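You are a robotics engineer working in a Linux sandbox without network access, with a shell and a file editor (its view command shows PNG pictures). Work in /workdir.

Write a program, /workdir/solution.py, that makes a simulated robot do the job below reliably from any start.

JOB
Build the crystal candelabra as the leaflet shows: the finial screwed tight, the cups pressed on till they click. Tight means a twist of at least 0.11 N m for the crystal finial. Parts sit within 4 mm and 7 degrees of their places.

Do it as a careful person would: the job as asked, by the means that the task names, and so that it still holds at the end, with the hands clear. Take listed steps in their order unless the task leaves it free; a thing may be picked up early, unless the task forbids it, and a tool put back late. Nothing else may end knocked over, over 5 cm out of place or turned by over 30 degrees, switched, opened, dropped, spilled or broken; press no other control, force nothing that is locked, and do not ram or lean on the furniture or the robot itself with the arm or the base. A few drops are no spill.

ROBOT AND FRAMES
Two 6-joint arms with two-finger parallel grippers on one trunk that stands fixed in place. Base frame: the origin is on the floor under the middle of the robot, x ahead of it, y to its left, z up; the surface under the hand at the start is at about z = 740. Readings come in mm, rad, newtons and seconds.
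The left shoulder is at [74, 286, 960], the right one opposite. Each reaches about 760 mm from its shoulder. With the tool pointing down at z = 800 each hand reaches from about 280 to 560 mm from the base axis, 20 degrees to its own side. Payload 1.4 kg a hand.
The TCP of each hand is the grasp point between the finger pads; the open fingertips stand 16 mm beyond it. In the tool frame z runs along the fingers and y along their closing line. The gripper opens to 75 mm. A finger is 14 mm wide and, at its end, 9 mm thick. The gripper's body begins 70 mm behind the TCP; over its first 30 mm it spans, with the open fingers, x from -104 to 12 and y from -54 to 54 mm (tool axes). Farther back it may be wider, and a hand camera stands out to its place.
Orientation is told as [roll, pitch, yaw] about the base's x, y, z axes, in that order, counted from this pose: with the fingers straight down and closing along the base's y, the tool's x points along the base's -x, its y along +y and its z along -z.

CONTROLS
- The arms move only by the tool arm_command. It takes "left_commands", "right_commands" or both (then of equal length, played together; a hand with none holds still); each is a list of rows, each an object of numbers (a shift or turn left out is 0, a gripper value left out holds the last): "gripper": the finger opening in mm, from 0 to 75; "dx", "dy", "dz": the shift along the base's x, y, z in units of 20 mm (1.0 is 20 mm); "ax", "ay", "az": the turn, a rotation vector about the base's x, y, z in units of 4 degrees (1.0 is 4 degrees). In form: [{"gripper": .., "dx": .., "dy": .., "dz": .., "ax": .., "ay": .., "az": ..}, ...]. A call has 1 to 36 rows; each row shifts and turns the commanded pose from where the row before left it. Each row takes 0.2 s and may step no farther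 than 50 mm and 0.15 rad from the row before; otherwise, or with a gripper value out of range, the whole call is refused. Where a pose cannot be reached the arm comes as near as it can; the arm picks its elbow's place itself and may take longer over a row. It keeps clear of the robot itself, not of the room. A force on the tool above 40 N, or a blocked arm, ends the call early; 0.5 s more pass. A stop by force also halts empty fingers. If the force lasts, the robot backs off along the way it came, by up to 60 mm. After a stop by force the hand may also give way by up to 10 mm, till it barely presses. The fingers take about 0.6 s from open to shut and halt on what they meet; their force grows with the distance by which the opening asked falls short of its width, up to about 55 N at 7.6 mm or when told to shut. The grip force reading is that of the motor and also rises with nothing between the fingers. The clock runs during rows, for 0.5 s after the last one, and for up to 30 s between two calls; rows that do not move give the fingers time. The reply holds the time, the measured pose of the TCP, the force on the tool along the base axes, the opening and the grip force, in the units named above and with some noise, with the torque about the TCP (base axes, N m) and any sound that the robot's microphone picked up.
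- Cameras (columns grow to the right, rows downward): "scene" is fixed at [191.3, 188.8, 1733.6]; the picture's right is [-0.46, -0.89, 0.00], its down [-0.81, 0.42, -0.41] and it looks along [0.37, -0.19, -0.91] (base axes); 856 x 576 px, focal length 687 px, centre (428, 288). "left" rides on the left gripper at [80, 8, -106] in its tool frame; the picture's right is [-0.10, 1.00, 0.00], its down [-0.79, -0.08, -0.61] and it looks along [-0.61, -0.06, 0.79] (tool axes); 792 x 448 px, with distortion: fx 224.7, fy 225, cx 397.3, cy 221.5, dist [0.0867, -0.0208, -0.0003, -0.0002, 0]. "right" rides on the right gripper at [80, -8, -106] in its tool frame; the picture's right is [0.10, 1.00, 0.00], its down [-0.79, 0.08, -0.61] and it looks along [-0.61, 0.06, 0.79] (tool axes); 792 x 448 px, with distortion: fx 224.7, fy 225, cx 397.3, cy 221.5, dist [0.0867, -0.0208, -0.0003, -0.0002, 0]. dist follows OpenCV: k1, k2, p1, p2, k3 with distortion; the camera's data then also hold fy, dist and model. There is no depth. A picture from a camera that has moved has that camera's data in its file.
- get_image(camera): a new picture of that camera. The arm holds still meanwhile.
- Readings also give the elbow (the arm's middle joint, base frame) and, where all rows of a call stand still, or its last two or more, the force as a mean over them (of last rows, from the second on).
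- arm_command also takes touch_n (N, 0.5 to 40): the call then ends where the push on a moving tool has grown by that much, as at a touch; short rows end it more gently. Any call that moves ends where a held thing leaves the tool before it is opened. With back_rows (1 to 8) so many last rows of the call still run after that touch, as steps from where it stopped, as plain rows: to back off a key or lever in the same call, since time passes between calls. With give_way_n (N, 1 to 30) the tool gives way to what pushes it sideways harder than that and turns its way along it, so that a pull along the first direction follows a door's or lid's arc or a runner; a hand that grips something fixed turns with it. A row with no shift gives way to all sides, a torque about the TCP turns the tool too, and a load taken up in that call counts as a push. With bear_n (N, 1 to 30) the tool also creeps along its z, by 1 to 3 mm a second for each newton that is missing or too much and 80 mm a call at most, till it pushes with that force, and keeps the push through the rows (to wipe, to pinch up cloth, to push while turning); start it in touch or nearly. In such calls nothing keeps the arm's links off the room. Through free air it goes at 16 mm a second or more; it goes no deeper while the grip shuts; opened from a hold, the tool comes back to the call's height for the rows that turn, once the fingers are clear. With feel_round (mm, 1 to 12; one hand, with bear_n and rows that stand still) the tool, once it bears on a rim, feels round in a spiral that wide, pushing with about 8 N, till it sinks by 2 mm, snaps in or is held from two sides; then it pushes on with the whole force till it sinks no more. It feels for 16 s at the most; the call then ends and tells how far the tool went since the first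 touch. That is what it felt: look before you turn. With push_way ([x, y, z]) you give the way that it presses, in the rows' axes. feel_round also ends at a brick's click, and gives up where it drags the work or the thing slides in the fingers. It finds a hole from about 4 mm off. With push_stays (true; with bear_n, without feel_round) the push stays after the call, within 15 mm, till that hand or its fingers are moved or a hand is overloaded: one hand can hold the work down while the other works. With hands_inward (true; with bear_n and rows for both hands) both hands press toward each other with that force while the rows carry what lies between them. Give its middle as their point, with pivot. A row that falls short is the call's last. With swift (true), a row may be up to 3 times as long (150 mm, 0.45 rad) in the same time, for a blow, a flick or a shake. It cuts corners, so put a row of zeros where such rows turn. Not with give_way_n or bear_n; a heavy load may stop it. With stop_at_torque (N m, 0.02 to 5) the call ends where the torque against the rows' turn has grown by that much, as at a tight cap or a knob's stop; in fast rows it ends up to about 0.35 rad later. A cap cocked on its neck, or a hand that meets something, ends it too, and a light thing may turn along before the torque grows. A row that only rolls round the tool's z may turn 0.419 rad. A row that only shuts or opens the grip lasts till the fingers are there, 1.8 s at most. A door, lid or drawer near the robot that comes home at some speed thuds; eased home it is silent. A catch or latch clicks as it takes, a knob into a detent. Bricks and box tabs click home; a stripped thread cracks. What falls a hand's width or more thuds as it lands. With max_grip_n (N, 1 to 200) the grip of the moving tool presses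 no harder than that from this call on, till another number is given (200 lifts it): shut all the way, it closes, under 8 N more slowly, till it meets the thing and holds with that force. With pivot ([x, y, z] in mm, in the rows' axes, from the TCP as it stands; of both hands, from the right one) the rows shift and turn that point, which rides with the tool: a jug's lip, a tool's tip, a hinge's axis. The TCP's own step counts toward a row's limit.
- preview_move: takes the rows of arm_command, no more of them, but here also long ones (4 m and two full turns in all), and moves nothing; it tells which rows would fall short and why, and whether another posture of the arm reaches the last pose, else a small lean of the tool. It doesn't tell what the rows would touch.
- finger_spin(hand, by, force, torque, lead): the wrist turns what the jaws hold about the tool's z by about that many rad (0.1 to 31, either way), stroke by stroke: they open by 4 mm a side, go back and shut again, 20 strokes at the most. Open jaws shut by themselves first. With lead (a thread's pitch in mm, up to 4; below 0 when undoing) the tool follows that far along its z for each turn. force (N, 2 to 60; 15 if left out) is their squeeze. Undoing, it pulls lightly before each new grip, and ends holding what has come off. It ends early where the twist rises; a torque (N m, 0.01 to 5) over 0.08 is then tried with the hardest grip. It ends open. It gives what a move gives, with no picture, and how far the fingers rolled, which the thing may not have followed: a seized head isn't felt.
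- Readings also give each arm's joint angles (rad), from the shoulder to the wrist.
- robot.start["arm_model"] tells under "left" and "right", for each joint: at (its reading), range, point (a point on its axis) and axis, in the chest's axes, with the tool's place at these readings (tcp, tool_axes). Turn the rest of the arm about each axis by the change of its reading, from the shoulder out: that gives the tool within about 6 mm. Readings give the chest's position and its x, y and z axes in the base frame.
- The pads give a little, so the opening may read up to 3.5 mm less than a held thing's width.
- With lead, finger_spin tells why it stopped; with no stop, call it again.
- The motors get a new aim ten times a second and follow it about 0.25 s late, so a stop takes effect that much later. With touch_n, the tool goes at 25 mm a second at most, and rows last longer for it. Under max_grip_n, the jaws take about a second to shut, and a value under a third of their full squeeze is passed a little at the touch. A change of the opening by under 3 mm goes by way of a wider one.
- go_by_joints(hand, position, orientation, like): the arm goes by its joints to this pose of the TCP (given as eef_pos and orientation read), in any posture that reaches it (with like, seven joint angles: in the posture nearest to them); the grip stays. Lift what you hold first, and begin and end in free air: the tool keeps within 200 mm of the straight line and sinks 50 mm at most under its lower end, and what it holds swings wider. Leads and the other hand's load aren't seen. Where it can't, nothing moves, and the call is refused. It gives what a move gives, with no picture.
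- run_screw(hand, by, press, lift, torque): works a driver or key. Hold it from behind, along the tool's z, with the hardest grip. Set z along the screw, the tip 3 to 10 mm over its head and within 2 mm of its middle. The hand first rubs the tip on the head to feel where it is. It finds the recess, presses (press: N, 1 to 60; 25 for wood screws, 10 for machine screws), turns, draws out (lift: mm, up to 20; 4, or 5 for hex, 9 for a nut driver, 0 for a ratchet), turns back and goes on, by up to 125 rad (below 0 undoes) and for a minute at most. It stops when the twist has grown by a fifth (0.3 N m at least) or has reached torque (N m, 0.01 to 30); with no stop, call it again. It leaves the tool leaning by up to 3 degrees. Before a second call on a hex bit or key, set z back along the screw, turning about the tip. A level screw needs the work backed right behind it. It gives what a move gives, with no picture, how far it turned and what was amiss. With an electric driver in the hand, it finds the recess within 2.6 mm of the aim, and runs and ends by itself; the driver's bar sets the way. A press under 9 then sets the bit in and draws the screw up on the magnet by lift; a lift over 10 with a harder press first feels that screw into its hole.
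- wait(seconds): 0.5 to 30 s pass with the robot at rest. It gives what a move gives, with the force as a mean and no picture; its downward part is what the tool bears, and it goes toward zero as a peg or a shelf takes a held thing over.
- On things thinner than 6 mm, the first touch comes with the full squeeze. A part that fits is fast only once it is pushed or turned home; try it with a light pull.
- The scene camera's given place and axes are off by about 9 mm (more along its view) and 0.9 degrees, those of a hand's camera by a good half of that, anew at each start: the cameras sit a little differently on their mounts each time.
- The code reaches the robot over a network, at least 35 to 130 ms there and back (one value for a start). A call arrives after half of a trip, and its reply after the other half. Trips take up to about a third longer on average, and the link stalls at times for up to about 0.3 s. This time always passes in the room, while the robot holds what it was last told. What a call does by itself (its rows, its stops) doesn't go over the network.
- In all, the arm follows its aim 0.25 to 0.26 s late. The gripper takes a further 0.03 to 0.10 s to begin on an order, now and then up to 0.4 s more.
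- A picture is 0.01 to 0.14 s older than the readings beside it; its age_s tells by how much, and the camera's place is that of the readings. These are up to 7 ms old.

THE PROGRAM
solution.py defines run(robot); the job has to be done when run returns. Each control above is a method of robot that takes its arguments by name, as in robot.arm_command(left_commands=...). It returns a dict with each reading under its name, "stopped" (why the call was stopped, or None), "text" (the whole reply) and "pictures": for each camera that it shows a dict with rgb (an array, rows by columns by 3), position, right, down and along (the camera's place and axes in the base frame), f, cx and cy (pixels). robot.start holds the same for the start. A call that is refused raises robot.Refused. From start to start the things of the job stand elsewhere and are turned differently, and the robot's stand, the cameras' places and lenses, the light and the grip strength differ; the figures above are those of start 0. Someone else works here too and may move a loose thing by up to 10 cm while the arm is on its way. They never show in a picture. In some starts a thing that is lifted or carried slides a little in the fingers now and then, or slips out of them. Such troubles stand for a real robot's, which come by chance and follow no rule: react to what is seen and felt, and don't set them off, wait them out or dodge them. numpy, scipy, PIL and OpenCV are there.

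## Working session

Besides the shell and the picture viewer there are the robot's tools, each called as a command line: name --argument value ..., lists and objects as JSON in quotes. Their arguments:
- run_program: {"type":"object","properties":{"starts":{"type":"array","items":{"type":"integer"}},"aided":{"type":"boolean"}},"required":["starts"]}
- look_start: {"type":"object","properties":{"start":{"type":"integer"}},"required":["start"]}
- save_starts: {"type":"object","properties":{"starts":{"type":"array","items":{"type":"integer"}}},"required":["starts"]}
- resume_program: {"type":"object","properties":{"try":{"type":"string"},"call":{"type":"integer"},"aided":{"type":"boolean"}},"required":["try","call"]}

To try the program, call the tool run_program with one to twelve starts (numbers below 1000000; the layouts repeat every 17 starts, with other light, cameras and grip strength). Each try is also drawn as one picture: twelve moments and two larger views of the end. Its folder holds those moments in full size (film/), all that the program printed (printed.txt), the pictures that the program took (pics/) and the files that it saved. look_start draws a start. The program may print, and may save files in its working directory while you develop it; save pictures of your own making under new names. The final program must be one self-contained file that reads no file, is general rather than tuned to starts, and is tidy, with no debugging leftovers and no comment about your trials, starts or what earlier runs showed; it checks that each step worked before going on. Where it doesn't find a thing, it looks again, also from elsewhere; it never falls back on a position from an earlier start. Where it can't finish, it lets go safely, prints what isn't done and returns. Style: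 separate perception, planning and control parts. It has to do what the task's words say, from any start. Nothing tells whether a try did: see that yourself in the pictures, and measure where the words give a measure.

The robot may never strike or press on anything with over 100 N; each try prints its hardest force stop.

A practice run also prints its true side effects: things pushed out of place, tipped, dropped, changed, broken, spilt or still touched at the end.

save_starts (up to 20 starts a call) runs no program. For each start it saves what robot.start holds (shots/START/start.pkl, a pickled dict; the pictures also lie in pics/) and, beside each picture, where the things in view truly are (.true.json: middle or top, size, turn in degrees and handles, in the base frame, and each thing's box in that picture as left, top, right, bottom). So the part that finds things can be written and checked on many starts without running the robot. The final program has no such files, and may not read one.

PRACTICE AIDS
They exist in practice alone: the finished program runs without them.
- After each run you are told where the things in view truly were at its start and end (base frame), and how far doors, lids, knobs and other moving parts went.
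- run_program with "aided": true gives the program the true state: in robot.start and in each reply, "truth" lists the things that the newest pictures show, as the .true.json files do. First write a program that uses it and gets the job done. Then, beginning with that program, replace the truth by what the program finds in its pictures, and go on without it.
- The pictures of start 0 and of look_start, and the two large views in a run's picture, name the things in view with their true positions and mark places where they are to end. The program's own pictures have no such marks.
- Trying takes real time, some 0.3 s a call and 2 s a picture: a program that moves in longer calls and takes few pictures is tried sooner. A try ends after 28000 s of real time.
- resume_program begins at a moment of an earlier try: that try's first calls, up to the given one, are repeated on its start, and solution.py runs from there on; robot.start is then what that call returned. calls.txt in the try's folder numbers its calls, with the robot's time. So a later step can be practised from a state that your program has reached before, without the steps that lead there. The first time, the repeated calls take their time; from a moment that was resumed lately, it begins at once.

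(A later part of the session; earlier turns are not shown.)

```bash
cd /workdir; cat src/38_scene.py; cat src/60_control.py
```

```text
def is_held(thing):
    return isinstance(thing.parent, Gripper)


def crowded(body, things):
    """Whether one of the things takes up the room of this one."""
    for thing in things:
        x, y, z = unplace(body.world, place(thing.world, thing.kind.skin)).T
        within = np.hypot(x, y) < min(body.kind.radius, 60) - 5
        if (within & (z > 2) & (z < body.kind.height - 2)).any():
            return True
    return False


class Trouble(Exception):
    """A step did not work. The message says what was seen or felt."""


class Impasse(Exception):
    """There is no way on."""


class Scene:
    """What is known of the mat and the things on it, kept up to date from the hand cameras.

    Missing things are those whose place is not known. Upset ones have been lost at some time.
    """

    SEEN, SURELY_SEEN = 0.3, 0.45

    def __init__(self, link, arms):
        self.link, self.arms, self.mat = link, arms, None
        self.kit = [kind.body(np.eye(4)) for kind in (FOOT, RACK) + LEAFLET_ORDER
                    for _ in range(kind.count)]
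        self.foot, self.rack, self.crown = (
            next(thing for thing in self.kit if thing.kind is kind) for kind in (FOOT, RACK, CROWN))
        self.seats, self.holes = leaflet_seats(self.foot, self.crown), rack_holes(self.rack)
        self.missing, self.upset, self.refuted = list(self.kit), set(), []

    @property
    def things(self):
        """The things whose places are known."""
        missing = set(self.missing)
        return [thing for thing in self.kit if missing.isdisjoint(thing.lineage())]

    @property
    def level(self):
        return self.mat.position[2]

    def ground(self, points):
        """The height of the mat or the table under each of the points."""
        beside = (np.abs(unplace(self.mat.world, points)[:, :2]) > MAT_SIZE / 2 + 2).any(axis=1)
        return self.level - MAT_THICKNESS * beside

    def held_by(self, arm):
        return next((thing for thing in self.things if thing.parent is arm.gripper), None)

    def occupant(self, seat):
        for thing in self.kit:
            if thing.kind is seat.kind and thing.parent is seat.bearer:
                if np.linalg.norm(thing.position - seat.point()) < 20:
                    return thing
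        return None

    def is_finished(self, seat):
        """Whether the seat has its part, made fast if it can be.

        The crown must also stand square, as long as no finial keeps it from being turned.
        """
        part = self.occupant(seat)
        if part is self.crown and not any(thing.kind is FINIAL and thing.parent is self.foot
                                          for thing in self.kit):
            return abs(wrapped(yaw_of(part.local) - yaw_of(seat.local), CROWN.yaw_period)) < 4 * DEG
        return part is not None and (part.fixed or seat.kind not in (FINIAL, CUP))

    def unfinished(self):
        """The unfinished seats in the leaflet's order, and within a step from far to near."""
        seats = [seat for seat in self.seats if not self.is_finished(seat)]
        return sorted(seats, key=lambda seat: (LEAFLET_ORDER.index(seat.kind),
                                               -np.linalg.norm(seat.point()[:2])))

    def seat_for(self, part):
        return next(seat for seat in self.unfinished() if seat.kind is part.kind)

    def spares(self, kind):
        return [thing for thing in self.things
                if thing.kind is kind and thing.parent in (None, self.rack)]

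    def sway(self):
        """How far the foot, and the crown if it is on, may have shifted since they were seen."""
        loose = {self.foot: freedom(1, 0.25, lift=0)}
        if self.crown.parent is self.foot:
            loose[self.crown] = freedom(0.4, 0.4, 2)
        return loose

    def hands(self):
        return [piece for arm in self.arms for piece in arm.gripper.pieces]

    def views(self, arms):
        return [View(self.link.picture(arm.side), arm.gripper.camera) for arm in arms]

    def find_mat(self, views):
        """Fixes the common frame by the mat, as both hands see it."""
        rough = rough_mat(views, TABLE_HEIGHT)
        if rough is None:
            return False
        guesses = [arm.gripper.world for arm in self.arms]
        results = []
        for nudge in ((0, 0), (25, 0), (-25, 0), (0, 30), (0, -30)):
            mat = Body('mat', MAT, rough @ pose((*nudge, 0)))
            for arm, guess in zip(self.arms, guesses):
                arm.gripper.world = guess
            loose = {mat: freedom(60, 0, 8, lift=12),
                     **{arm.gripper: freedom(6, 3, 3) for arm in self.arms}}
            outlines = fit(views, [mat], loose, (50, 30, 16, 8, 3), self.hands())
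            results.append((min(outline.support(mat)[0] for outline in outlines), mat,
                            [(arm.gripper.world, arm.gripper.doubt) for arm in self.arms]))
            if results[-1][0] > 0.55:
                break
        support, mat, hands = max(results, key=first)
        for arm, guess, (frame, doubt) in zip(self.arms, guesses, hands):
            arm.gripper.world, arm.gripper.doubt = (frame if support > self.SEEN else guess), doubt
            if support > self.SEEN:
                arm.learn()
        self.mat = mat if support > self.SEEN else None
        return self.mat is not None

    def look(self, arms, loose=None, reaches=(10, 5, 3), guesses=None):
        """Takes a picture with each arm, and fits the hands and the loose things to them.

        Guesses lists, for some of the loose things, other poses on their bearers to start from.
        """
        loose, guesses, views = loose or {}, guesses or {}, self.views(arms)
        adrift = {*guesses, *(arm.gripper for arm in self.arms),
                  *(body for body, slack in loose.items() if slack[0] > 2)}
        unsure = [thing for thing in self.things if adrift.intersection(thing.lineage())]
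        steady = [thing for thing in self.things if thing not in unsure]
        for arm, view in zip(arms, views):
            register(arm, view, self.mat, steady, self.hands() + unsure)
        hands = {arm.gripper: arm.doubt() for arm in arms}
        for _ in range(2):
            for body, frames in guesses.items():
                others = self.hands() + [thing for thing in self.things if thing is not body]
                choose_guess(views, body, [body.local] + frames, loose[body], others)
            outlines = fit(views, [self.mat] + self.things, hands | loose, reaches, self.hands())
            gone = [thing for thing in self.things
                    if thing.parent is None and verdict(outlines, thing) < 0]
            astray = verdict(outlines, self.mat) < 0
            if astray or not [thing for thing in gone if self.follow(views, thing)]:
                break
        for arm, outline in zip(arms, outlines):
            if is_anchored(outline, self.mat):
                arm.learn()
            arm.refresh()
        return outlines

    def follow(self, views, thing):
        """Looks round its old place for a thing that may have been moved. Tells if it is found."""
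        if lean_of(thing.world) > 10 * DEG:
            return False
        others = [other for other in self.things if thing not in other.lineage()]
        floor = pose(thing.position, self.mat.world[:3, :3])
        covers = others + self.hands()
        found = self.strewn(views, thing.kind, [0], floor, (125, 125), covers)
        for score, body in sorted(found, key=first, reverse=True):
            in_sight = sum(len(Outline(view, [body], covers).points) for view in views)
            if (score > self.SURELY_SEEN and in_sight > thing.kind.radius
                    and not crowded(body, others)):
                before, slack = thing.local, freedom(1, 0, bool(thing.kind.yaw_period), lift=0)
                self.adopt(thing, body)
                choose_guess(views, thing, [before, thing.local], slack, covers)
                return True
        return False

    def snapshot(self, arm):
        """A view from where the arm is now, that stays valid when the arm has moved on."""
        view = self.look([arm])[0].view
        view.camera = Body('camera', world=view.camera.world)
        view.covers = [Body(piece.name, piece.solids, piece.world) for piece in self.hands()
                       if piece is not arm.gripper.camera]
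        return view

    def strewn(self, views, kind, leans, floor, area, others):
        """Bodies of the kind that may lie within an area about the floor's origin, with scores.

        Upright ones are favoured, and so is the rack, which its load hides in part.
        """
        blinds = [blind_spots(view, others) for view in views]
        places = grid(kind, floor, area)
        places[:, 2] = self.ground(places)
        return [(score + 0.03 * (lean == 0) + 0.06 * (kind is RACK), body) for lean in leans
                for score, body in candidates(views, blinds, kind, places, others, lean)]

    def seated(self, views, seat):
        """A body in the seat, after its score."""
        body = seat.kind.body(seat.frame())
        body.rest_on(seat.bearer)
        yaws = np.arange(0, seat.kind.yaw_period or 1e-6, 10 * DEG)
        guesses = [body.local @ upright(0, 0, 0, yaw) for yaw in yaws]
        slack = freedom(0.7, 0.7, 5 * (len(yaws) > 1), lift=3 if seat in self.seats else 0.3)
        return choose_guess(views, body, guesses, slack, self.things), body

    def take_stock(self, views, least, fallen):
        """Checks the loose things against the views, and seeks those that are missing.

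        A find needs the least score. Only with fallen are things sought that are not upright.
        """
        if self.rack in self.things:
            self.follow(views, self.rack)
        if self.foot in self.things:
            fit(views, self.things, self.sway(), (10, 5, 3))
        for thing in self.kit:
            threaded = thing.kind in BEADS and thing.parent is self.foot
            if thing in self.things and not (thing.fixed or threaded or is_held(thing)):
                others = [other for other in self.things if other is not thing]
                outlines = fit(views, [thing], {thing: freedom(1, lift=0)}, (4, 3), others)
                support = mean_support(outlines, thing) + 0.08 * self.is_faint(thing)
                if verdict(outlines, thing) and support < self.SEEN:
                    self.lose(thing)
        for group in ((FOOT,), (RACK,), (CROWN,), (DROP, CANDLE), BEADS + (FINIAL, CUP)):
            found = []
            for kind in {thing.kind for thing in self.missing if thing.kind in group}:
                found += [self.seated(views, seat) for seat in self.vacancies(kind)]
                if fallen or not kind.sunk:
                    found += self.strewn(views, kind, kind.rests if fallen else [0], self.mat.world,
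                                         MAT_SIZE / 2 + (110 if fallen else 40), self.things)
            found = [(score - self.discredit(body), body) for score, body in found]
            for score, body in sorted(found, key=first, reverse=True):
                thing = next((thing for thing in self.missing if thing.kind is body.kind), None)
                if thing and score > least and (body.parent or not crowded(body, self.things)):
                    self.adopt(thing, body)

    def vacancies(self, kind):
        """The empty holes for the kind, and its empty seats if the work has got as far as them."""
        due = self.unfinished()
        reached = LEAFLET_ORDER[:LEAFLET_ORDER.index(due[0].kind) + 1] if due else LEAFLET_ORDER
        return [seat for seat in self.holes + (self.seats if kind in reached else [])
                if seat.kind is kind and seat.bearer in self.things and not self.occupant(seat)]

    def is_faint(self, body):
        """Whether it is seen against something as pale as itself, and full of other edges.

        That is the leaflet for a candle on the crown, and the table for a part at the mat's edge.
        """
        if body.parent:
            return body.kind is CANDLE and body.parent is self.crown
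        middle = unplace(self.mat.world, body.kind.middle(body.world))
        return (np.abs(middle[:2]) > MAT_SIZE / 2 - 15).any()

    def discredit(self, body):
        """What counts against a find: that it is faint, or that a closer look has refuted it."""
        refusals = sum(kind is body.kind and alike(kind, frame, body.world)
                       for kind, frame in self.refuted)
        return 0.08 * refusals + 0.15 * self.is_faint(body)

    def adopt(self, thing, body):
        """Takes the body that was found for the thing, turned no more than its shape asks for.

        The round foot keeps the mat's axes.
        """
        yaws = np.arange(0, 2 * np.pi, thing.kind.yaw_period or 2 * np.pi)
        frame = min((body.world @ upright(0, 0, 0, yaw) for yaw in yaws),
                    key=lambda frame: np.linalg.norm(difference(frame, thing.world)[3:]))
        thing.parent = body.parent
        thing.world = pose(body.position, (self.mat.world if thing is self.foot else frame)[:3, :3])
        if thing in self.missing:
            self.missing.remove(thing)

    def assign(self, part, seat):
        """Takes the part to be sitting in the seat from now on."""
        if part.parent is not seat.bearer:
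            yaw = yaw_of(inverse(seat.frame()) @ part.world)
            part.rest_on(seat.bearer, seat.local @ upright(0, 0, 0, yaw))

    def lose(self, thing):
        """Gives up what is known of the thing's place, so that it is sought anew."""
        if not is_held(thing):
            self.refuted.append((thing.kind, thing.world))
        thing.rest_on(None)
        self.upset.add(thing)
        if thing not in self.missing:
            self.missing.append(thing)

    def reconsider(self):
        """Gives up what has been concluded about the parts that went astray on the mat."""
        for thing in self.things:
            if thing in self.upset and thing.parent is None and len(thing.kind.rests) > 1:
                self.lose(thing)
        self.refuted.clear()
# ========================================================================== control


class Resistance(Trouble):
    """A turn has ended at the torque that was asked for."""


class Link:
    """The robot, its latest readings, and whether it has heard a click.

    Near misses counts how often it has held an arm back from its trunk or its other arm.
    """

    def __init__(self, robot):
        self.robot, self.readings = robot, robot.start
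        self.clicked, self.near_misses = False, 0

    def _take(self, reply):
        self.readings = reply
        self.near_misses += 'would meet' in reply['text']
        self.clicked |= any(line.startswith('heard') and ('snap' in line or 'click' in line)
                            for line in reply['text'].split('\n'))

    def command(self, **arguments):
        """Returns why the move ended early or fell short, if it did."""
        try:
            self._take(self.robot.arm_command(**arguments))
        except self.robot.Refused as refusal:
            raise Trouble(f'the robot refused a move: {refusal}')
        short = [line for line in self.readings['text'].split('\n') if 'out of reach' in line]
        return self.readings['stopped'] or ' '.join(short)

    def wait(self, seconds):
        self._take(self.robot.wait(seconds=seconds))

    def picture(self, camera):
        return self.robot.get_image(camera=camera)['pictures'][camera]


class Arm:
    """One arm. It takes true poses in the scene's frame and allows for its own errors.

    Tried lists the poses at which it has been sent to grip something. After a move that fell
    short it is adrift: its aim is known only roughly, until the next move shows it.
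    """

    MAX_ROWS, ROW_KEYS = 36, ('dx', 'dy', 'dz', 'ax', 'ay', 'az')
    ROW_UNITS = np.repeat([20, 4 * DEG], 3)
    STIFFNESS, PAYLOAD = np.array([80.0, 80, 80, 10, 10, 10]), 13.7
    FRICTION_LAG = np.array([3.5, 8.5, 7, 10, 3, 3]) / 1000

    def __init__(self, link, side):
        self.link, self.side = link, side
        self.chain = Chain(link.readings, side)
        self.shoulder = self.chain.points[0]
        self.deviation = Deviation(self.chain)
        self.aim, self.lead, self.tried, self.adrift = self.reading, np.zeros(6), [], False
        picture = link.readings['pictures'][side]
        axes = turn(rotvec_of(np.array([picture[key] for key in ('right', 'down', 'along')]).T))
        self.gripper = Gripper(side, self.reading, pose(picture['position'], axes))

    def read(self, name):
        return np.array(self.link.readings[f'{self.side}_{name}'], float)

    @property
    def reading(self):
        return pose(self.read('eef_pos'),
                    Rotation.from_euler('xyz', self.read('orientation')).as_matrix() @ FINGERS_DOWN)

    @property
    def angles(self):
        return self.read('joint angles')[self.chain.used]

    @property
    def width(self):
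        return float(self.read('width'))

    def refresh(self):
        self.gripper.world = stepped(self.reading, self.deviation.at(self.angles)[0])
        self.gripper.open_to(self.width)

    def doubt(self):
        return 1.5 * self.deviation.at(self.angles)[1] + freedom(0.7, 0.15, 0.15)

    def learn(self):
        """Takes the gripper's present pose as what a picture has shown."""
        self.deviation.learn(self.angles, difference(self.gripper.world, self.reading),
                             self.gripper.doubt)

    def forget(self):
        self.deviation = Deviation(self.chain)

    def _solve(self, hand):
        """The reading and the joint angles at which the hand truly has that pose."""
        angles = self.angles
        for _ in range(2):
            reading = stepped(hand, -self.deviation.at(angles)[0])
            solved = self.chain.solve(reading, angles)
            if solved is None:
                return reading, None
            angles = solved
        return stepped(hand, -self.deviation.at(angles)[0]), angles

    def posture(self, hand):
        """The joint angles at which the hand has about that pose; None if it is out of reach."""
        reading = stepped(hand, -difference(self.gripper.world, self.reading))
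        return self.chain.solve(reading, self.angles)

    def skin(self, hand, opening=None):
        """Points on the hand and the forearm, with the hand in that pose."""
        points = place(hand, self.gripper.skin(self.width if opening is None else opening))
        angles = self._solve(hand)[1]
        if angles is None:
            return points
        elbow, wrist = self.chain.forward(angles)[2][2:4]
        return np.vstack([points, tube(elbow, wrist, 50).skin()])

    def _joint_step(self, angles, change):
        return difference(self.chain.forward(angles + change)[0], self.chain.forward(angles)[0])

    def _windup(self, angles, push):
        """How far the joints' aims must lead for the hand to push straight down with that force."""
        return -push / 1000 * self.chain.forward(angles)[1][2] / self.STIFFNESS

    def spring(self, push):
        """The step by which the aim must lead for the hand to push down with that force."""
        return self._joint_step(self.angles, self._windup(self.angles, push))

    def _track_play(self, last_steps, motion):
        """Keeps up with how far each joint's aim leads it, and with the flanks of the backlash."""
        jacobian, deviation = self.chain.forward(self.angles)[1], self.deviation
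        for change in np.linalg.solve(jacobian, last_steps.T).T:
            self.lead = np.clip(self.lead + change, -self.FRICTION_LAG, self.FRICTION_LAG)
        if np.linalg.norm(motion[:3]) < 12 and np.linalg.norm(motion[3:]) < 2 * DEG:
            change = np.linalg.solve(jacobian[:3, :3], motion[:3])
            deviation.flanks = np.clip(deviation.flanks + change / deviation.BACKLASH, -1, 1)
        else:
            deviation.flanks = (self.lead / self.FRICTION_LAG)[:3]

    def play(self, aims, grip=None, **options):
        """Sends one row for each aim."""
        while aims:
            batch, aims = aims[:self.MAX_ROWS], aims[self.MAX_ROWS:]
            steps = np.array([difference(b, a) for a, b in zip([self.aim] + batch, batch)])
            rows = [dict(zip(self.ROW_KEYS, row)) for row in (steps / self.ROW_UNITS).tolist()]
            if grip is not None:
                rows[0]['gripper'] = float(np.clip(grip, 0, FULL_OPENING))
            before = self.reading
            stopped = self.link.command(**{f'{self.side}_commands': rows}, **options)
            self._track_play(steps[-4:], difference(self.reading, before))
            self.aim = self.reading if stopped else batch[-1]
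            self.refresh()
            if stopped:
                self.adrift = not self.link.readings['stopped']
                raise (Resistance if 'torque grew' in stopped else Trouble)(
                    f'the {self.side} hand stopped: {stopped}')

    def move(self, poses, pace=30.0, grip=None, push=0.0, corners=False, **options):
        """Goes through the poses by at most pace a row, aiming ahead by what friction holds back.

        Push is the downward force to exert on the way. With corners, it halts at each pose.
        """
        aims, before = [self.aim], self.angles
        for hand in poses:
            reading, angles = self._solve(hand)
            if angles is not None:
                lag = np.clip(angles - before, -self.FRICTION_LAG, self.FRICTION_LAG)
                lead = self._joint_step(angles, lag + self._windup(angles, push))
                reading = stepped(reading, lead)
                before = angles
            aims += aims[-1:] * (corners and len(aims) > 1) + between(aims[-1], reading, pace)
        if len(aims) > 3:
            aims.insert(-1, stepped(aims[-2], 0.7 * difference(aims[-1], aims[-2])))
            aims.insert(1, stepped(aims[0], 0.3 * difference(aims[1], aims[0])))
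        self.play(aims[1:], grip, **options)
        if self.adrift:
            self.aim = stepped(self.aim, difference(self.gripper.world, poses[-1]))
            self.adrift = False

    def relax(self):
        self.play(between(self.aim, self.reading, 20))

    def convey(self, shift):
        """Shifts a load that stands on the mat, pulling just hard enough to keep it off."""
        start = self.gripper.world
        for pull in np.arange(3.0, self.PAYLOAD):
            self.move([raised(start, 16)], 8, push=-pull)
            if self.gripper.position[2] > start[2, 3] + 10:
                end = shifted(start, shift)
                self.move([raised(end, 16), end], 6, push=-pull, corners=True)
                return
        raise Trouble(f'the {self.side} hand does not get its load off the mat')

    def _stiff_rates(self, body):
        """How a body that rides on the hand shifts with each of the arm's three stiff joints."""
        jacobian = self.chain.forward(self.angles)[1][:, :3]
        return jacobian[:3] + np.cross(jacobian[3:].T, body.position - self.gripper.position).T

    def inch(self, body, shift, pace=8.0, boldness=0.6):
        """Shifts such a body a little, taking up that share of the joints' play on the way."""
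        rates = self._stiff_rates(body)
        change = np.linalg.solve(rates, shift)
        worthwhile = np.abs(change) * np.linalg.norm(rates, axis=0) > 0.3
        change += boldness * worthwhile * (np.sign(change) * self.FRICTION_LAG[:3] - self.lead[:3])
        goal = stepped(self.aim, self._joint_step(self.angles, np.r_[change, 0, 0, 0]))
        self.play(between(self.aim, goal, pace) + [goal])

    def steer(self, body, goal, sideways, upwards=1.5):
        """Lets such a body glide down until it is that near the goal, working against friction.

        A joint that has overshot takes up less of its play the next time.
        """
        origin = self.aim[:3, 3] + goal - body.position
        boldness, ways = np.full(3, 0.6), np.zeros(3)
        for _ in range(16):
            error = goal - body.position
            if np.linalg.norm(error[:2]) < sideways and abs(error[2]) < upwards:
                return
            if np.linalg.norm(self.aim[:3, 3] + error - origin) > 22:
                break
            rise = max(error[2], -3) if abs(error[2]) > upwards else min(error[2], 0)
            shift = np.r_[error[:2], rise]
            way = np.sign(np.linalg.solve(self._stiff_rates(body), shift))
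            boldness[way * ways < 0] *= 0.6
            self.inch(body, shift, boldness=boldness)
            ways = way
        if np.linalg.norm((goal - body.position) / (sideways, sideways, upwards)) > 2.5:
            raise Trouble(f'the {self.side} hand does not get to its place')

    def set_grip(self, width, **options):
        self.play([self.aim], width, **options)
```

```bash
cd /workdir; cat src/50_plan.py
```

```text
# ========================================================================= planning

LOOK_HEIGHT, HOVER = 55.0, 20.0
NARROW_COST, SET_DOWN_COST, NIP_COST = 6.0, 10.0, 20.0


def tool_axes(yaw, tilt):
    """The fingers pointing down, tilted forward and then turned about the vertical."""
    return turn(UP * yaw) @ turn((0, -tilt, 0)) @ FINGERS_DOWN


def yaw_and_tilt(hand):
    return np.arctan2(-hand[0, 1], hand[1, 1]), np.arctan2(-hand[2, 0], -hand[2, 2])


def grip_on(kind, yaw, tilt):
    """The pose of the hand that holds a part, in the part's frame."""
    axes = tool_axes(yaw, tilt)
    return pose(UP * kind.grip_height - axes[:, 2] * kind.grip_depth, axes)


def centred(held, kind):
    """A part's pose in the tool frame once the closing fingers have lined it up between them."""
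    middle = place(held, UP * kind.grip_height)
    held = turned(held, swing(held[:3, 2], held[:3, 2] * (1, 0, 1)), middle)
    return shifted(held, middle * (0, -1, 0))


def between(start, end, spacing):
    """Poses from start to end at about that spacing, a degree counting as 5 mm."""
    step = difference(end, start)
    count = int(np.ceil(max(np.linalg.norm(step[:3]), 290 * np.linalg.norm(step[3:]), 1) / spacing))
    return [stepped(start, step * k / count) for k in range(1, count + 1)]


def carrying(hand, part, goal):
    """The hand's pose that brings the part which it holds to the goal, with the least turn."""
    held = hand @ part.local
    hand = turned(hand, swing(held[:3, 2], goal[:3, 2]), held[:3, 3])
    if part.kind.yaw_period:
        twist = wrapped(yaw_of(goal) - yaw_of(hand @ part.local), part.kind.yaw_period)
        hand = turned(hand, UP * twist, held[:3, 3])
    return shifted(hand, goal[:3, 3] - held[:3, 3])


class Space:
    """The room that one hand has among the things and beside the points on the other arm.

    Whatever lies close to the rest, the spot on which a part is taken or set, is left out.
    The gaps to the other arm and the trunk widen each time that the robot has stopped for one.
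    """

    LEAST_STRAIN, ARM_GAP = 0.6, 6.0
    TRUNK_FRONT, TRUNK_TOP, MOTOR_RADIUS = 104.0, 1180.0, 62.0

    def __init__(self, scene, arm, opening=None, leave=(), other_arm=(), rest=None):
        self.scene, self.arm = scene, arm
        self.shells = arm.gripper.shells(arm.width if opening is None else opening)
        clouds = [np.zeros((0, 3))]
        for thing in scene.things:
            if thing.parent is arm.gripper and thing not in leave:
                self.shells += [(thing.local, hull) for hull in thing.kind.envelope]
            elif thing not in leave:
                clouds.append(place(thing.world, thing.kind.skin))
        points = np.vstack(clouds)
        if rest is not None:
            x, y, z = (points - rest).T
            points = points[(np.hypot(x, y) > 32) | (np.abs(z + 7) > 9)]
        self.points = np.vstack([points, np.reshape(other_arm, (-1, 3))])
        caution = min(arm.link.near_misses, 3)
        self.arm_gap, self.front = self.ARM_GAP + 12 * caution, self.TRUNK_FRONT + 5 * caution
        self.pads = np.repeat([0, self.arm_gap], [len(points), len(other_arm)])
        self.corners = np.vstack([place(frame, hull.corners) for frame, hull in self.shells])

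    def clearance(self, hand, enough=30.0):
        """The distance from the hand in that pose to the nearest thing, or to the leaflet."""
        points = unplace(hand, self.points)
        beyond = unplace(self.scene.mat.world, place(hand, self.corners))[:, 0].max()
        nearest = min(enough, MAT_SIZE[0] / 2 + 70 - beyond)
        for frame, hull in self.shells:
            offsets, reach = points - place(frame, hull.centre), hull.radius + self.arm_gap
            near = np.einsum('ij,ij->i', offsets, offsets) < (reach + nearest) ** 2
            if near.any():
                gaps = hull.distance(unplace(frame, points[near])) - self.pads[near]
                nearest = min(nearest, gaps.min())
        return nearest

    def height(self, hand):
        corners = place(hand, self.corners)
        return (corners[:, 2] - self.scene.ground(corners)).min()

    def margin(self, hand):
        """How much room the arm has with the hand in that pose; negative if it can't get there.

        That is the room of its joints, unless the wrist's motor is nearer to a thing or the back
        of the hand nearer to the trunk. Of those gaps, 60 mm count as one rad.
        """
        angles = self.arm.posture(hand)
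        if angles is None:
            return -1.0
        reading, _, joints = self.arm.chain.forward(angles)
        motor = place(hand, unplace(reading, joints[4]))
        x, _, z = place(reading, self.corners).T
        gaps = np.r_[np.linalg.norm(self.points - motor, axis=1) - self.pads - self.MOTOR_RADIUS,
                     x[z < self.TRUNK_TOP] - self.front]
        return min(self.arm.chain.margin(angles), gaps.min(initial=60) / 60)

    def is_roomy(self, hand):
        return self.clearance(hand) > 25 and self.margin(hand) > 0.03

    def strain(self, poses):
        """A cost for working in these poses.

        It is high near the joints' stops, near other things, and near a grip that has been tried.
        """
        gap, margin = 25.0, 0.5
        for hand in poses[::-1]:
            gap = self.clearance(hand, gap)
            if gap < 1.5 or self.height(hand) < -1:
                return np.inf
        for hand in (poses[0], poses[-2], poses[-1]):
            margin = min(margin, self.margin(hand))
            if margin < 0.02:
                return np.inf
        novelty = [np.linalg.norm(difference(poses[-1], hand) / freedom(20, 25, 25))
                   for hand in self.arm.tried]
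        return 0.03 / margin ** 2 + 12 / gap + 4 * np.exp(-np.square(novelty)).sum()


def park_pose(arm):
    """A pose high on the arm's own side, clear of all the work."""
    side = np.sign(arm.shoulder[1])
    return pose((340, 325 * side, TABLE_HEIGHT + 260), tool_axes(-20 * DEG * side, 25 * DEG))


def detours(space, end, level):
    """An end of a way, and poses to go round by: drawn in or aside, raised to the level or above.

    From low beside the foot, the hand may also be drawn out from under the crown. The parking
    pose serves where the wrist can't turn the short way round.
    """
    inward = unit((space.arm.shoulder - end[:3, 3]) * (1, 1, 0))
    rises = {0.0} | {level - end[2, 3] + extra for extra in (0, 35, 70, 120)}
    shifts = [UP * rise + inward * back
              for rise in sorted(rises) for back in (0, 70, 140) if rise or back]
    shifts += [(np.cross(UP, inward) * side + inward + UP) * 60 for side in (1, -1)]
    offset = end[:3, 3] - space.scene.foot.position
    if np.linalg.norm(offset) < 190 and offset[2] < 130:
        shifts += [unit(offset * (1, 1, 0)) * out + UP * rise
                   for out in (50, 100) for rise in (15, 80)]
    return [end, park_pose(space.arm)] + [shifted(end, shift) for shift in shifts]


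def length_of(way):
    return sum(np.linalg.norm(a[:3, 3] - b[:3, 3]) + 10 for a, b in zip(way, way[1:]) if a is not b)


def choose_route(space, goal):
    """The shortest clear way to the goal through at most two other poses.

    The room that it leaves may be as small as that at either end, but grows away from them.
    """
    arm, start = space.arm, space.arm.gripper.world
    if space.clearance(goal) < 0:
        raise Trouble(f'the place for the {arm.side} hand is not free')
    room_at_ends = np.array([(space.clearance(end), space.height(end)) for end in (start, goal)])
    ends, shortfalls = np.array([start[:3, 3], goal[:3, 3]]), {}
    cramped = space.margin(start) - 0.03

    def shortfall(a, b):
        """By how much the leg from a to b lacks room at the worst; infinite if by much."""
        worst = 0.0
        for hand in between(a, b, 14):
            away = np.linalg.norm(ends - hand[:3, 3], axis=1, keepdims=True)
            gap, height = np.minimum((room_at_ends - 2 + 0.2 * away).min(axis=0), 24)
            worst = max(worst, gap - space.clearance(hand, 24), height - space.height(hand))
            if worst > 10:
                return np.inf
        for hand in between(a, b, 35):
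            if space.margin(hand) < min(0, cramped + np.linalg.norm(hand[:3, 3] - ends[0]) / 400):
                return np.inf
        return worst

    def is_clear(a, b, allowed):
        if a is not b and (id(a), id(b)) not in shortfalls:
            shortfalls[id(a), id(b)] = shortfall(a, b)
        return a is b or shortfalls[id(a), id(b)] < allowed

    level = ends[:, 2].max()
    ways = sorted(itertools.product([start], detours(space, start, level),
                                    detours(space, goal, level), [goal]), key=length_of)
    for allowed, (_, a, b, _) in itertools.product((0.5, 5, 10), ways):
        if all(is_clear(*leg, allowed) for leg in ((start, a), (b, goal), (a, b))):
            return [hand for hand in (a, b) if hand is not start and hand is not goal] + [goal]
    raise Trouble(f'the {arm.side} hand has no clear way')


def retreats(space):
    """Poses to which the hand can be drawn out of the work: if there is room, along its fingers."""
    hand = space.arm.gripper.world
    ahead = heading(yaw_and_tilt(hand)[0])

    def room(way):
        return min(min(space.clearance(passed, 3), 60 * space.margin(passed))
                   for passed in between(hand, shifted(hand, 45 * way), 15))

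    ways = unit([-hand[:3, 2], UP, UP - ahead, 0.35 * UP - ahead, UP + 0.4 * ahead])
    return [shifted(hand, 45 * way) for way in sorted(ways, key=room, reverse=True)]


def bearing(arm, point):
    return azimuth(point - arm.shoulder)


def awkwardness(arm, hand):
    """A cost for how far the hand is turned away from the direction in which its arm reaches."""
    off = wrapped(yaw_and_tilt(hand)[0] - bearing(arm, hand[:3, 3]))
    return 0.5 * off ** 2 if abs(off) < 112 * DEG else np.inf


def least_strained(space, options, bound=np.inf):
    """Of the options, each a cost and poses, the one with the least sum of cost and strain."""
    best = (bound, None)
    for cost, poses in sorted(options, key=first):
        if cost + Space.LEAST_STRAIN < best[0]:
            best = min(best, (cost + space.strain(poses), poses), key=first)
    return best if best[1] else (np.inf, None)


def overreach(arm, part):
    """A cost for how far a part lies on the other arm's side."""
    return max(0, -part.position[1] * np.sign(arm.shoulder[1])) / 50


def ledge_under(kind, point):
    """Where a part that stands or hangs with its base at the point is borne."""
    return point + UP * kind.sunk * (kind is DROP)


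def release_height(seat, grip):
    """How far above its place a part is let go. The hand must not meet the rod or the mat."""
    if seat.kind not in BEADS:
        return 2.0 if seat.kind is DROP else 0.0
    over_rod = seat.depth - grip[2, 3] - 56 / max(-grip[2, 2], 0.1)
    over_mat = 15 - seat.local[2, 3] - place(grip, (102, 0, -95))[2]
    return max(0.0, over_rod, over_mat)


def seating_space(scene, arm, part, seat):
    rest = ledge_under(part.kind, seat.point())
    return Space(scene, arm, part.kind.width + 12, [part], rest=rest)


def choose_seating(space, seat, grip):
    """The easiest poses through which a hand with that grip seats a part, after their cost."""
    if seat.kind.yaw_period:
        spins = np.arange(4) * seat.kind.yaw_period
    else:
        spins = (bearing(space.arm, seat.point()) - yaw_of(seat.frame()) - yaw_and_tilt(grip)[0]
                 + np.arange(-96, 97, 12) * DEG)
    options = []
    for spin in spins if 10 * DEG < yaw_and_tilt(grip)[1] < 108 * DEG else []:
        high, low = (seat.frame(height) @ upright(0, 0, 0, spin) @ grip
                     for height in (seat.depth + HOVER, release_height(seat, grip)))
        options.append((awkwardness(space.arm, low),
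                        [high, *between(high, low, 30), drawn_back(low, 45)]))
    return least_strained(space, options)


def settlings(kind, tilt):
    """Ways to set down a part held at that tilt: cost, the hand's tilt and turn, the part's rest.

    The best leave it upright, or else lying with its top away from the arm.
    """
    options = []
    for rest in {*kind.rests, *-kind.rests}:
        lying = abs(np.sin(rest)) > 0.1
        tolerance = 15 * DEG if lying else 32 * DEG * kind.radius / kind.height
        for hand_tilt in {np.clip(wrapped(tilt - rest), -limit * DEG, (15 + limit) * DEG)
                          for limit in (15, 30)}:
            miss = wrapped(tilt - rest - hand_tilt) / tolerance
            for off in np.array([0, 40, -40, 70, -70, 100, -100]) * DEG:
                top = lying * wrapped(off + np.pi * (rest < 0))
                cost = 0.5 * rest ** 2 + 1.2 * top ** 2 + miss ** 2 + 0.3 * off ** 2
                options.append((cost, hand_tilt, off, rest))
    return sorted(options)


def choose_set_down(scene, arm, part):
    """Poses through which the hand sets its part down on the mat, with room to take it anew."""
    kind = part.kind
    taken = np.vstack([place(thing.world, thing.kind.skin) for thing in scene.things
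                       if thing is not part])
    ways, options = settlings(kind, yaw_and_tilt(inverse(part.local))[1])[:12], []
    for spot in place(scene.mat.world, [(x, y, 0) for x in (-110, -70, -30, 40)
                                        for y in range(-300, 301, 40)]):
        room = np.hypot(*(taken - spot)[:, :2].T).min() - max(kind.radius, kind.height / 2)
        away = np.linalg.norm((spot - arm.shoulder)[:2])
        for cost, tilt, off, rest in ways if room > 15 and away < 500 else []:
            yaw = bearing(arm, spot) + off
            hand = pose(rotation=tool_axes(yaw, tilt))
            hand = shifted(hand, spot - kind.middle(hand @ part.local))
            lowest = min(kind.lowest(hand @ part.local), place(hand, FINGERTIPS)[:, 2].min())
            hand = raised(hand, scene.level + 1.5 - lowest)
            again = tool_axes(yaw + np.pi * (rest < 0), (-10 if rest else 40) * DEG)
            again = pose(spot + UP * 20, again)
            poses = [raised(hand, LOOK_HEIGHT), raised(again, LOOK_HEIGHT), again, hand,
                     drawn_back(hand, 45)]
            options.append((cost + 60 / room + away / 200, poses))
    poses = least_strained(Space(scene, arm, kind.width + 12, [part]), options)[1]
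    if poses is None:
        raise Trouble(f'there is no room to set the {part.name} down')
    return poses[0], poses[-2]


def takings(arm, part, frame, tilt):
    """Ways to take a part in that frame at that tilt against it: their cost and the hand's poses.

    The hand comes from above, or else from behind.
    """
    kind, on_end = part.kind, abs(frame[2, 2]) > 0.97
    ahead = (heading(bearing(arm, frame[:3, 3])) if on_end else -UP) @ frame[:3, :3]
    lift = max(LOOK_HEIGHT, kind.sunk + 15 if part.parent else 0)
    floor, options = kind.lowest(frame), []
    for spin in azimuth(ahead) + np.arange(0, 360, 12 if on_end else 180) * DEG:
        hand = frame @ grip_on(kind, spin, tilt)
        hand = raised(hand, max(0, floor + 1.5 - place(hand, FINGERTIPS)[:, 2].min()))
        cost, (yaw, hand_tilt) = awkwardness(arm, hand), yaw_and_tilt(hand)
        if np.isfinite(cost) and -38 * DEG < hand_tilt < 63 * DEG:
            ways = [(0, UP)] + [(1.5, unit(0.35 * UP - heading(yaw)))] * (part.parent is None)
            options += [(cost + extra, [shifted(hand, way * lift), shifted(hand, way * 25), hand])
                        for extra, way in ways]
    return options


def nips(arm, part, opening):
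    """Ways to nip a loose part with the fingertips, if need be askew or near an end.

    Each is a cost and the hand's poses. The hand comes along its fingers, or from behind.
    """
    kind, floor, options = part.kind, part.kind.lowest(part.world), []
    for share, off, tilt, lean in itertools.product(
            (0.5, 0.8, 0.2), np.arange(-100, 101, 10) * DEG,
            np.array([55, 50, 45, 35, 20, 0, -25]) * DEG, np.arange(-45, 46, 15) * DEG):
        point = place(part.world, UP * share * kind.height)
        yaw = bearing(arm, point) + off
        axes = turn(heading(yaw) * lean) @ tool_axes(yaw, tilt)
        hand = pose(point - 11 * axes[:, 2], axes)
        lowest = place(hand, FINGERTIPS)[:, 2].min() - (opening / 2 + 7) * abs(axes[2, 1])
        if lowest > floor - 4:
            hand = raised(hand, max(0, floor + 1.5 - lowest))
            skew = np.arcsin(np.clip(axes[:, 1] @ part.world[:3, 2], -1, 1))
            cost = (4 * lean ** 2 + 2 * np.sin(2 * skew) ** 2 + 0.5 * off ** 2 + abs(share - 0.5)
                    + 2 * overreach(arm, part))
            options += [(cost, [shifted(hand, way * LOOK_HEIGHT), shifted(hand, way * 25), hand])
                        for way in (-axes[:, 2], unit(0.35 * UP - heading(yaw)))]
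    return options


class Taking:
    """How an arm takes a part that it sees in that frame: the hand's opening and its poses.

    A rough one is only good for drawing the part into the open.
    """

    def __init__(self, arm, part, frame, opening, poses, rough=False):
        self.arm, self.part, self.frame, self.opening, self.poses = arm, part, frame, opening, poses
        self.rough = rough
        self.grip = inverse(frame) @ poses[-1]
        self.way_out = unit(poses[0][:3, 3] - poses[-1][:3, 3])


def easiest_taking(scene, part, narrow, bound):
    """The cost of the easiest way to take the part for its seat, if under the bound, and that way.

    A grip with which the hand can't seat the part is the last choice, for it needs setting down.
    With narrow, the fingers open less, and may brush what stands beside the part.
    """
    kind, seat, best = part.kind, scene.seat_for(part), (bound, None)
    tilts = [(0.15 * rank, tilt) for rank, tilt in enumerate(seat.tilts)]
    tilts += sorted((1.5 + min(abs(tilt - seat.tilts[0]), 1.5), tilt)
                    for tilt in np.arange(-180, 180, 10) * DEG)
    frames = [part.world] + [kind.flipped(part.world)] * (kind in BEADS)
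    for arm in sorted(scene.arms, key=lambda arm: np.linalg.norm(part.position - arm.shoulder)):
        crossing = overreach(arm, part)
        at_part = Space(scene, arm, kind.width + (3 if narrow else 20), [part],
                        rest=ledge_under(kind, part.position) if part.parent else None)
        at_seat = seating_space(scene, arm, part, seat)
        for (tilt_cost, tilt), frame in itertools.product(tilts, frames):
            spare = best[0] - crossing - tilt_cost - Space.LEAST_STRAIN
            options = takings(arm, part, frame, tilt) if spare > Space.LEAST_STRAIN else []
            for group in [[option] for option in options] if kind.yaw_period else [options]:
                cost, poses = least_strained(at_part, group, spare)
                if poses:
                    taking = Taking(arm, part, frame, kind.width + (11 if narrow else 20), poses)
                    onward = min(choose_seating(at_seat, seat, taking.grip)[0],
                                 SET_DOWN_COST + 2 * settlings(kind, tilt)[0][0])
                    best = min(best, (crossing + tilt_cost + cost + onward, taking), key=first)
    return best


def easiest_nip(scene, parts, bound):
    """The easiest rough taking of one of the parts, or None if none costs less than the bound."""
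    best = None
    for part, arm, spare in itertools.product(parts, scene.arms, (24, 11)):
        opening = part.kind.width + spare
        cost, poses = least_strained(Space(scene, arm, opening), nips(arm, part, opening), bound)
        if poses:
            bound, best = cost, Taking(arm, part, part.world, opening, poses, rough=True)
    return best


def choose_taking(scene, parts):
    """How to take one of the parts, upright and near ones first, or else to nip a loose one."""
    parts = sorted(parts, key=lambda part: np.hypot(*part.position[:2]) + 1e3 * lean_of(part.world))
    bound, best = np.inf, None
    for narrow, (rank, part) in itertools.product((False, True), enumerate(parts)):
        extra = 2 * rank + NARROW_COST * narrow
        cost, taking = easiest_taking(scene, part, narrow, bound - extra)
        if taking:
            bound, best = cost + extra, taking
    loose = [part for part in parts if part.parent is None and bound > NIP_COST]
    return easiest_nip(scene, loose, bound - NIP_COST) or best


def siding(scene, parts):
    """A spot along the mat for the candelabra, so that it no longer hems in one of the parts."""
    foot, along = scene.foot, scene.mat.world[:3, 1]
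    along = along * np.sign((foot.position - scene.rack.position) @ along)
    for part in parts:
        offset = (part.kind.middle(part.world) - foot.position) * (1, 1, 0)
        if foot not in part.lineage() and np.linalg.norm(offset) < 170 and offset @ along < 50:
            return foot.position + along * (offset @ along + 215)
    return None


def choose_carrying(scene, spot):
    """How a free hand takes the candelabra to the spot; None if it can't, or if it stands there."""
    foot, opening, shift = scene.foot, FOOT.width + 20, spot - scene.foot.position
    loose = [thing for thing in scene.things if thing.parent is None and thing is not foot]
    way = [FOOT.body(frame) for frame in between(foot.world, shifted(foot.world, shift), 20)]
    if (np.linalg.norm(shift) < 15 or any(crowded(body, loose) for body in way)
            or not any(thing.kind is FINIAL and thing.fixed for thing in scene.things)):
        return None
    best = (np.inf, None)
    for arm in [arm for arm in scene.arms if not scene.held_by(arm)]:
        space, reach = Space(scene, arm, opening), np.linalg.norm(spot - arm.shoulder) / 200
        options = [(cost + reach, poses) for tilt in (35, 40, 45, 50)
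                   for cost, poses in takings(arm, foot, foot.world, tilt * DEG)
                   if all(space.margin(shifted(hand, shift)) > 0.15 for hand in poses[::2])]
        cost, poses = least_strained(space, options, best[0])
        if poses:
            best = (cost, Taking(arm, foot, foot.world, opening, poses))
    return best[1]


def watch_poses(arm, target, other_eye):
    """Poses from which to watch the target, with costs: best near and across the other's sight."""
    options = [(-0.4, arm.gripper.world)]
    for yaw in bearing(arm, target) + np.arange(-60, 61, 20) * DEG:
        for tilt, back, up in ((25, 70, 50), (25, 105, 70), (35, 80, 30), (35, 115, 50),
                               (35, 130, 60), (35, 150, 70), (35, 170, 75), (35, 190, 80),
                               (35, 225, 90), (35, 265, 100)):
            position = target - heading(yaw) * back + UP * up
            options.append((0.0, pose(position, tool_axes(yaw, tilt * DEG))))
    for cost, hand in options:
        eye = hand @ arm.gripper.camera.local
        sight = target - eye[:3, 3]
        in_line = np.cos(azimuth(sight) - azimuth(target - other_eye)) ** 2
        off_centre = 1 - unit(sight) @ eye[:3, 2]
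        yield cost + np.linalg.norm(sight) / 120 + 2.5 * in_line + 6 * off_centre, hand


def choose_watch_pose(scene, arm, worker, poses, opening, points):
    """A pose from which the arm's camera sees the points, clear of the working hand.

    That one goes through the poses, and works in the first.
    """
    swept = np.vstack([worker.skin(hand, opening) for hand in poses] + [points])
    space = Space(scene, arm, FULL_OPENING, other_arm=swept)
    covers = [Body('', [hull], poses[0] @ frame) for frame, hull in worker.gripper.shells(opening)]
    covers += [thing for thing in scene.things if thing.parent is not worker.gripper]
    other_eye = place(poses[0], worker.gripper.camera.local[:3, 3])
    (mount, _), *shells = arm.gripper.shells(FULL_OPENING)
    best = (np.inf, None)
    for cost, hand in sorted(watch_poses(arm, points.mean(axis=0), other_eye), key=first):
        if cost < best[0] and space.is_roomy(hand):
            own = [Body('', [hull], hand @ frame) for frame, hull in shells]
            hidden = behind(place(hand, mount[:3, 3]), points, covers + own)
            best = min(best, (cost + 3 * hidden.mean(), hand), key=first)
    if best[1] is None:
        raise Trouble(f'the {arm.side} hand finds no place to watch from')
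    return best[1]


# Places over the mat's left half, as ahead, across, height and yaw in degrees, a row for a tour.
LOOKOUTS = (((-110, 230, 215, 0), (-130, 110, 215, -10)),
            ((-40, 300, 190, -35), (-150, 40, 190, -25), (0, 170, 230, -45)),
            ((-170, 300, 200, 15), (-60, 200, 170, 30), (-170, 150, 160, -40)))


def lookouts(scene, arm, tour):
    """Free poses from which the hand's camera looks over its side of the mat."""
    side, space, poses = np.sign(arm.shoulder[1]), Space(scene, arm, 20), []
    for ahead, across, height, yaw in LOOKOUTS[tour % len(LOOKOUTS)]:
        axes = tool_axes(side * yaw * DEG, 18 * DEG)
        hands = [scene.mat.world @ pose((ahead - back, side * across, height), axes)
                 for back in (0, 40, 80)]
        poses += [hand for hand in hands if space.is_roomy(hand)][:1]
    return poses


def stroke_range(space, seat, tilt):
    """The widest run of yaws through which the hand can turn a part on its seat and leave it."""
    yaws = bearing(space.arm, seat.point()) - yaw_of(seat.frame()) + np.arange(-60, 61, 10) * DEG
    hands = [seat.frame(4) @ grip_on(seat.kind, yaw, tilt) for yaw in yaws]
    free = [min(space.margin(hand), space.margin(drawn_back(hand, 45))) > 0.06
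            and space.clearance(hand) > 8 for hand in hands]
    runs = [(j - i, yaws[i], yaws[j]) for i in range(len(yaws)) for j in range(i + 2, len(yaws))
            if all(free[i:j + 1])]
    if not runs:
        raise Trouble(f'there is no room to turn the {seat.kind.name}')
    return max(runs)[1:]
```

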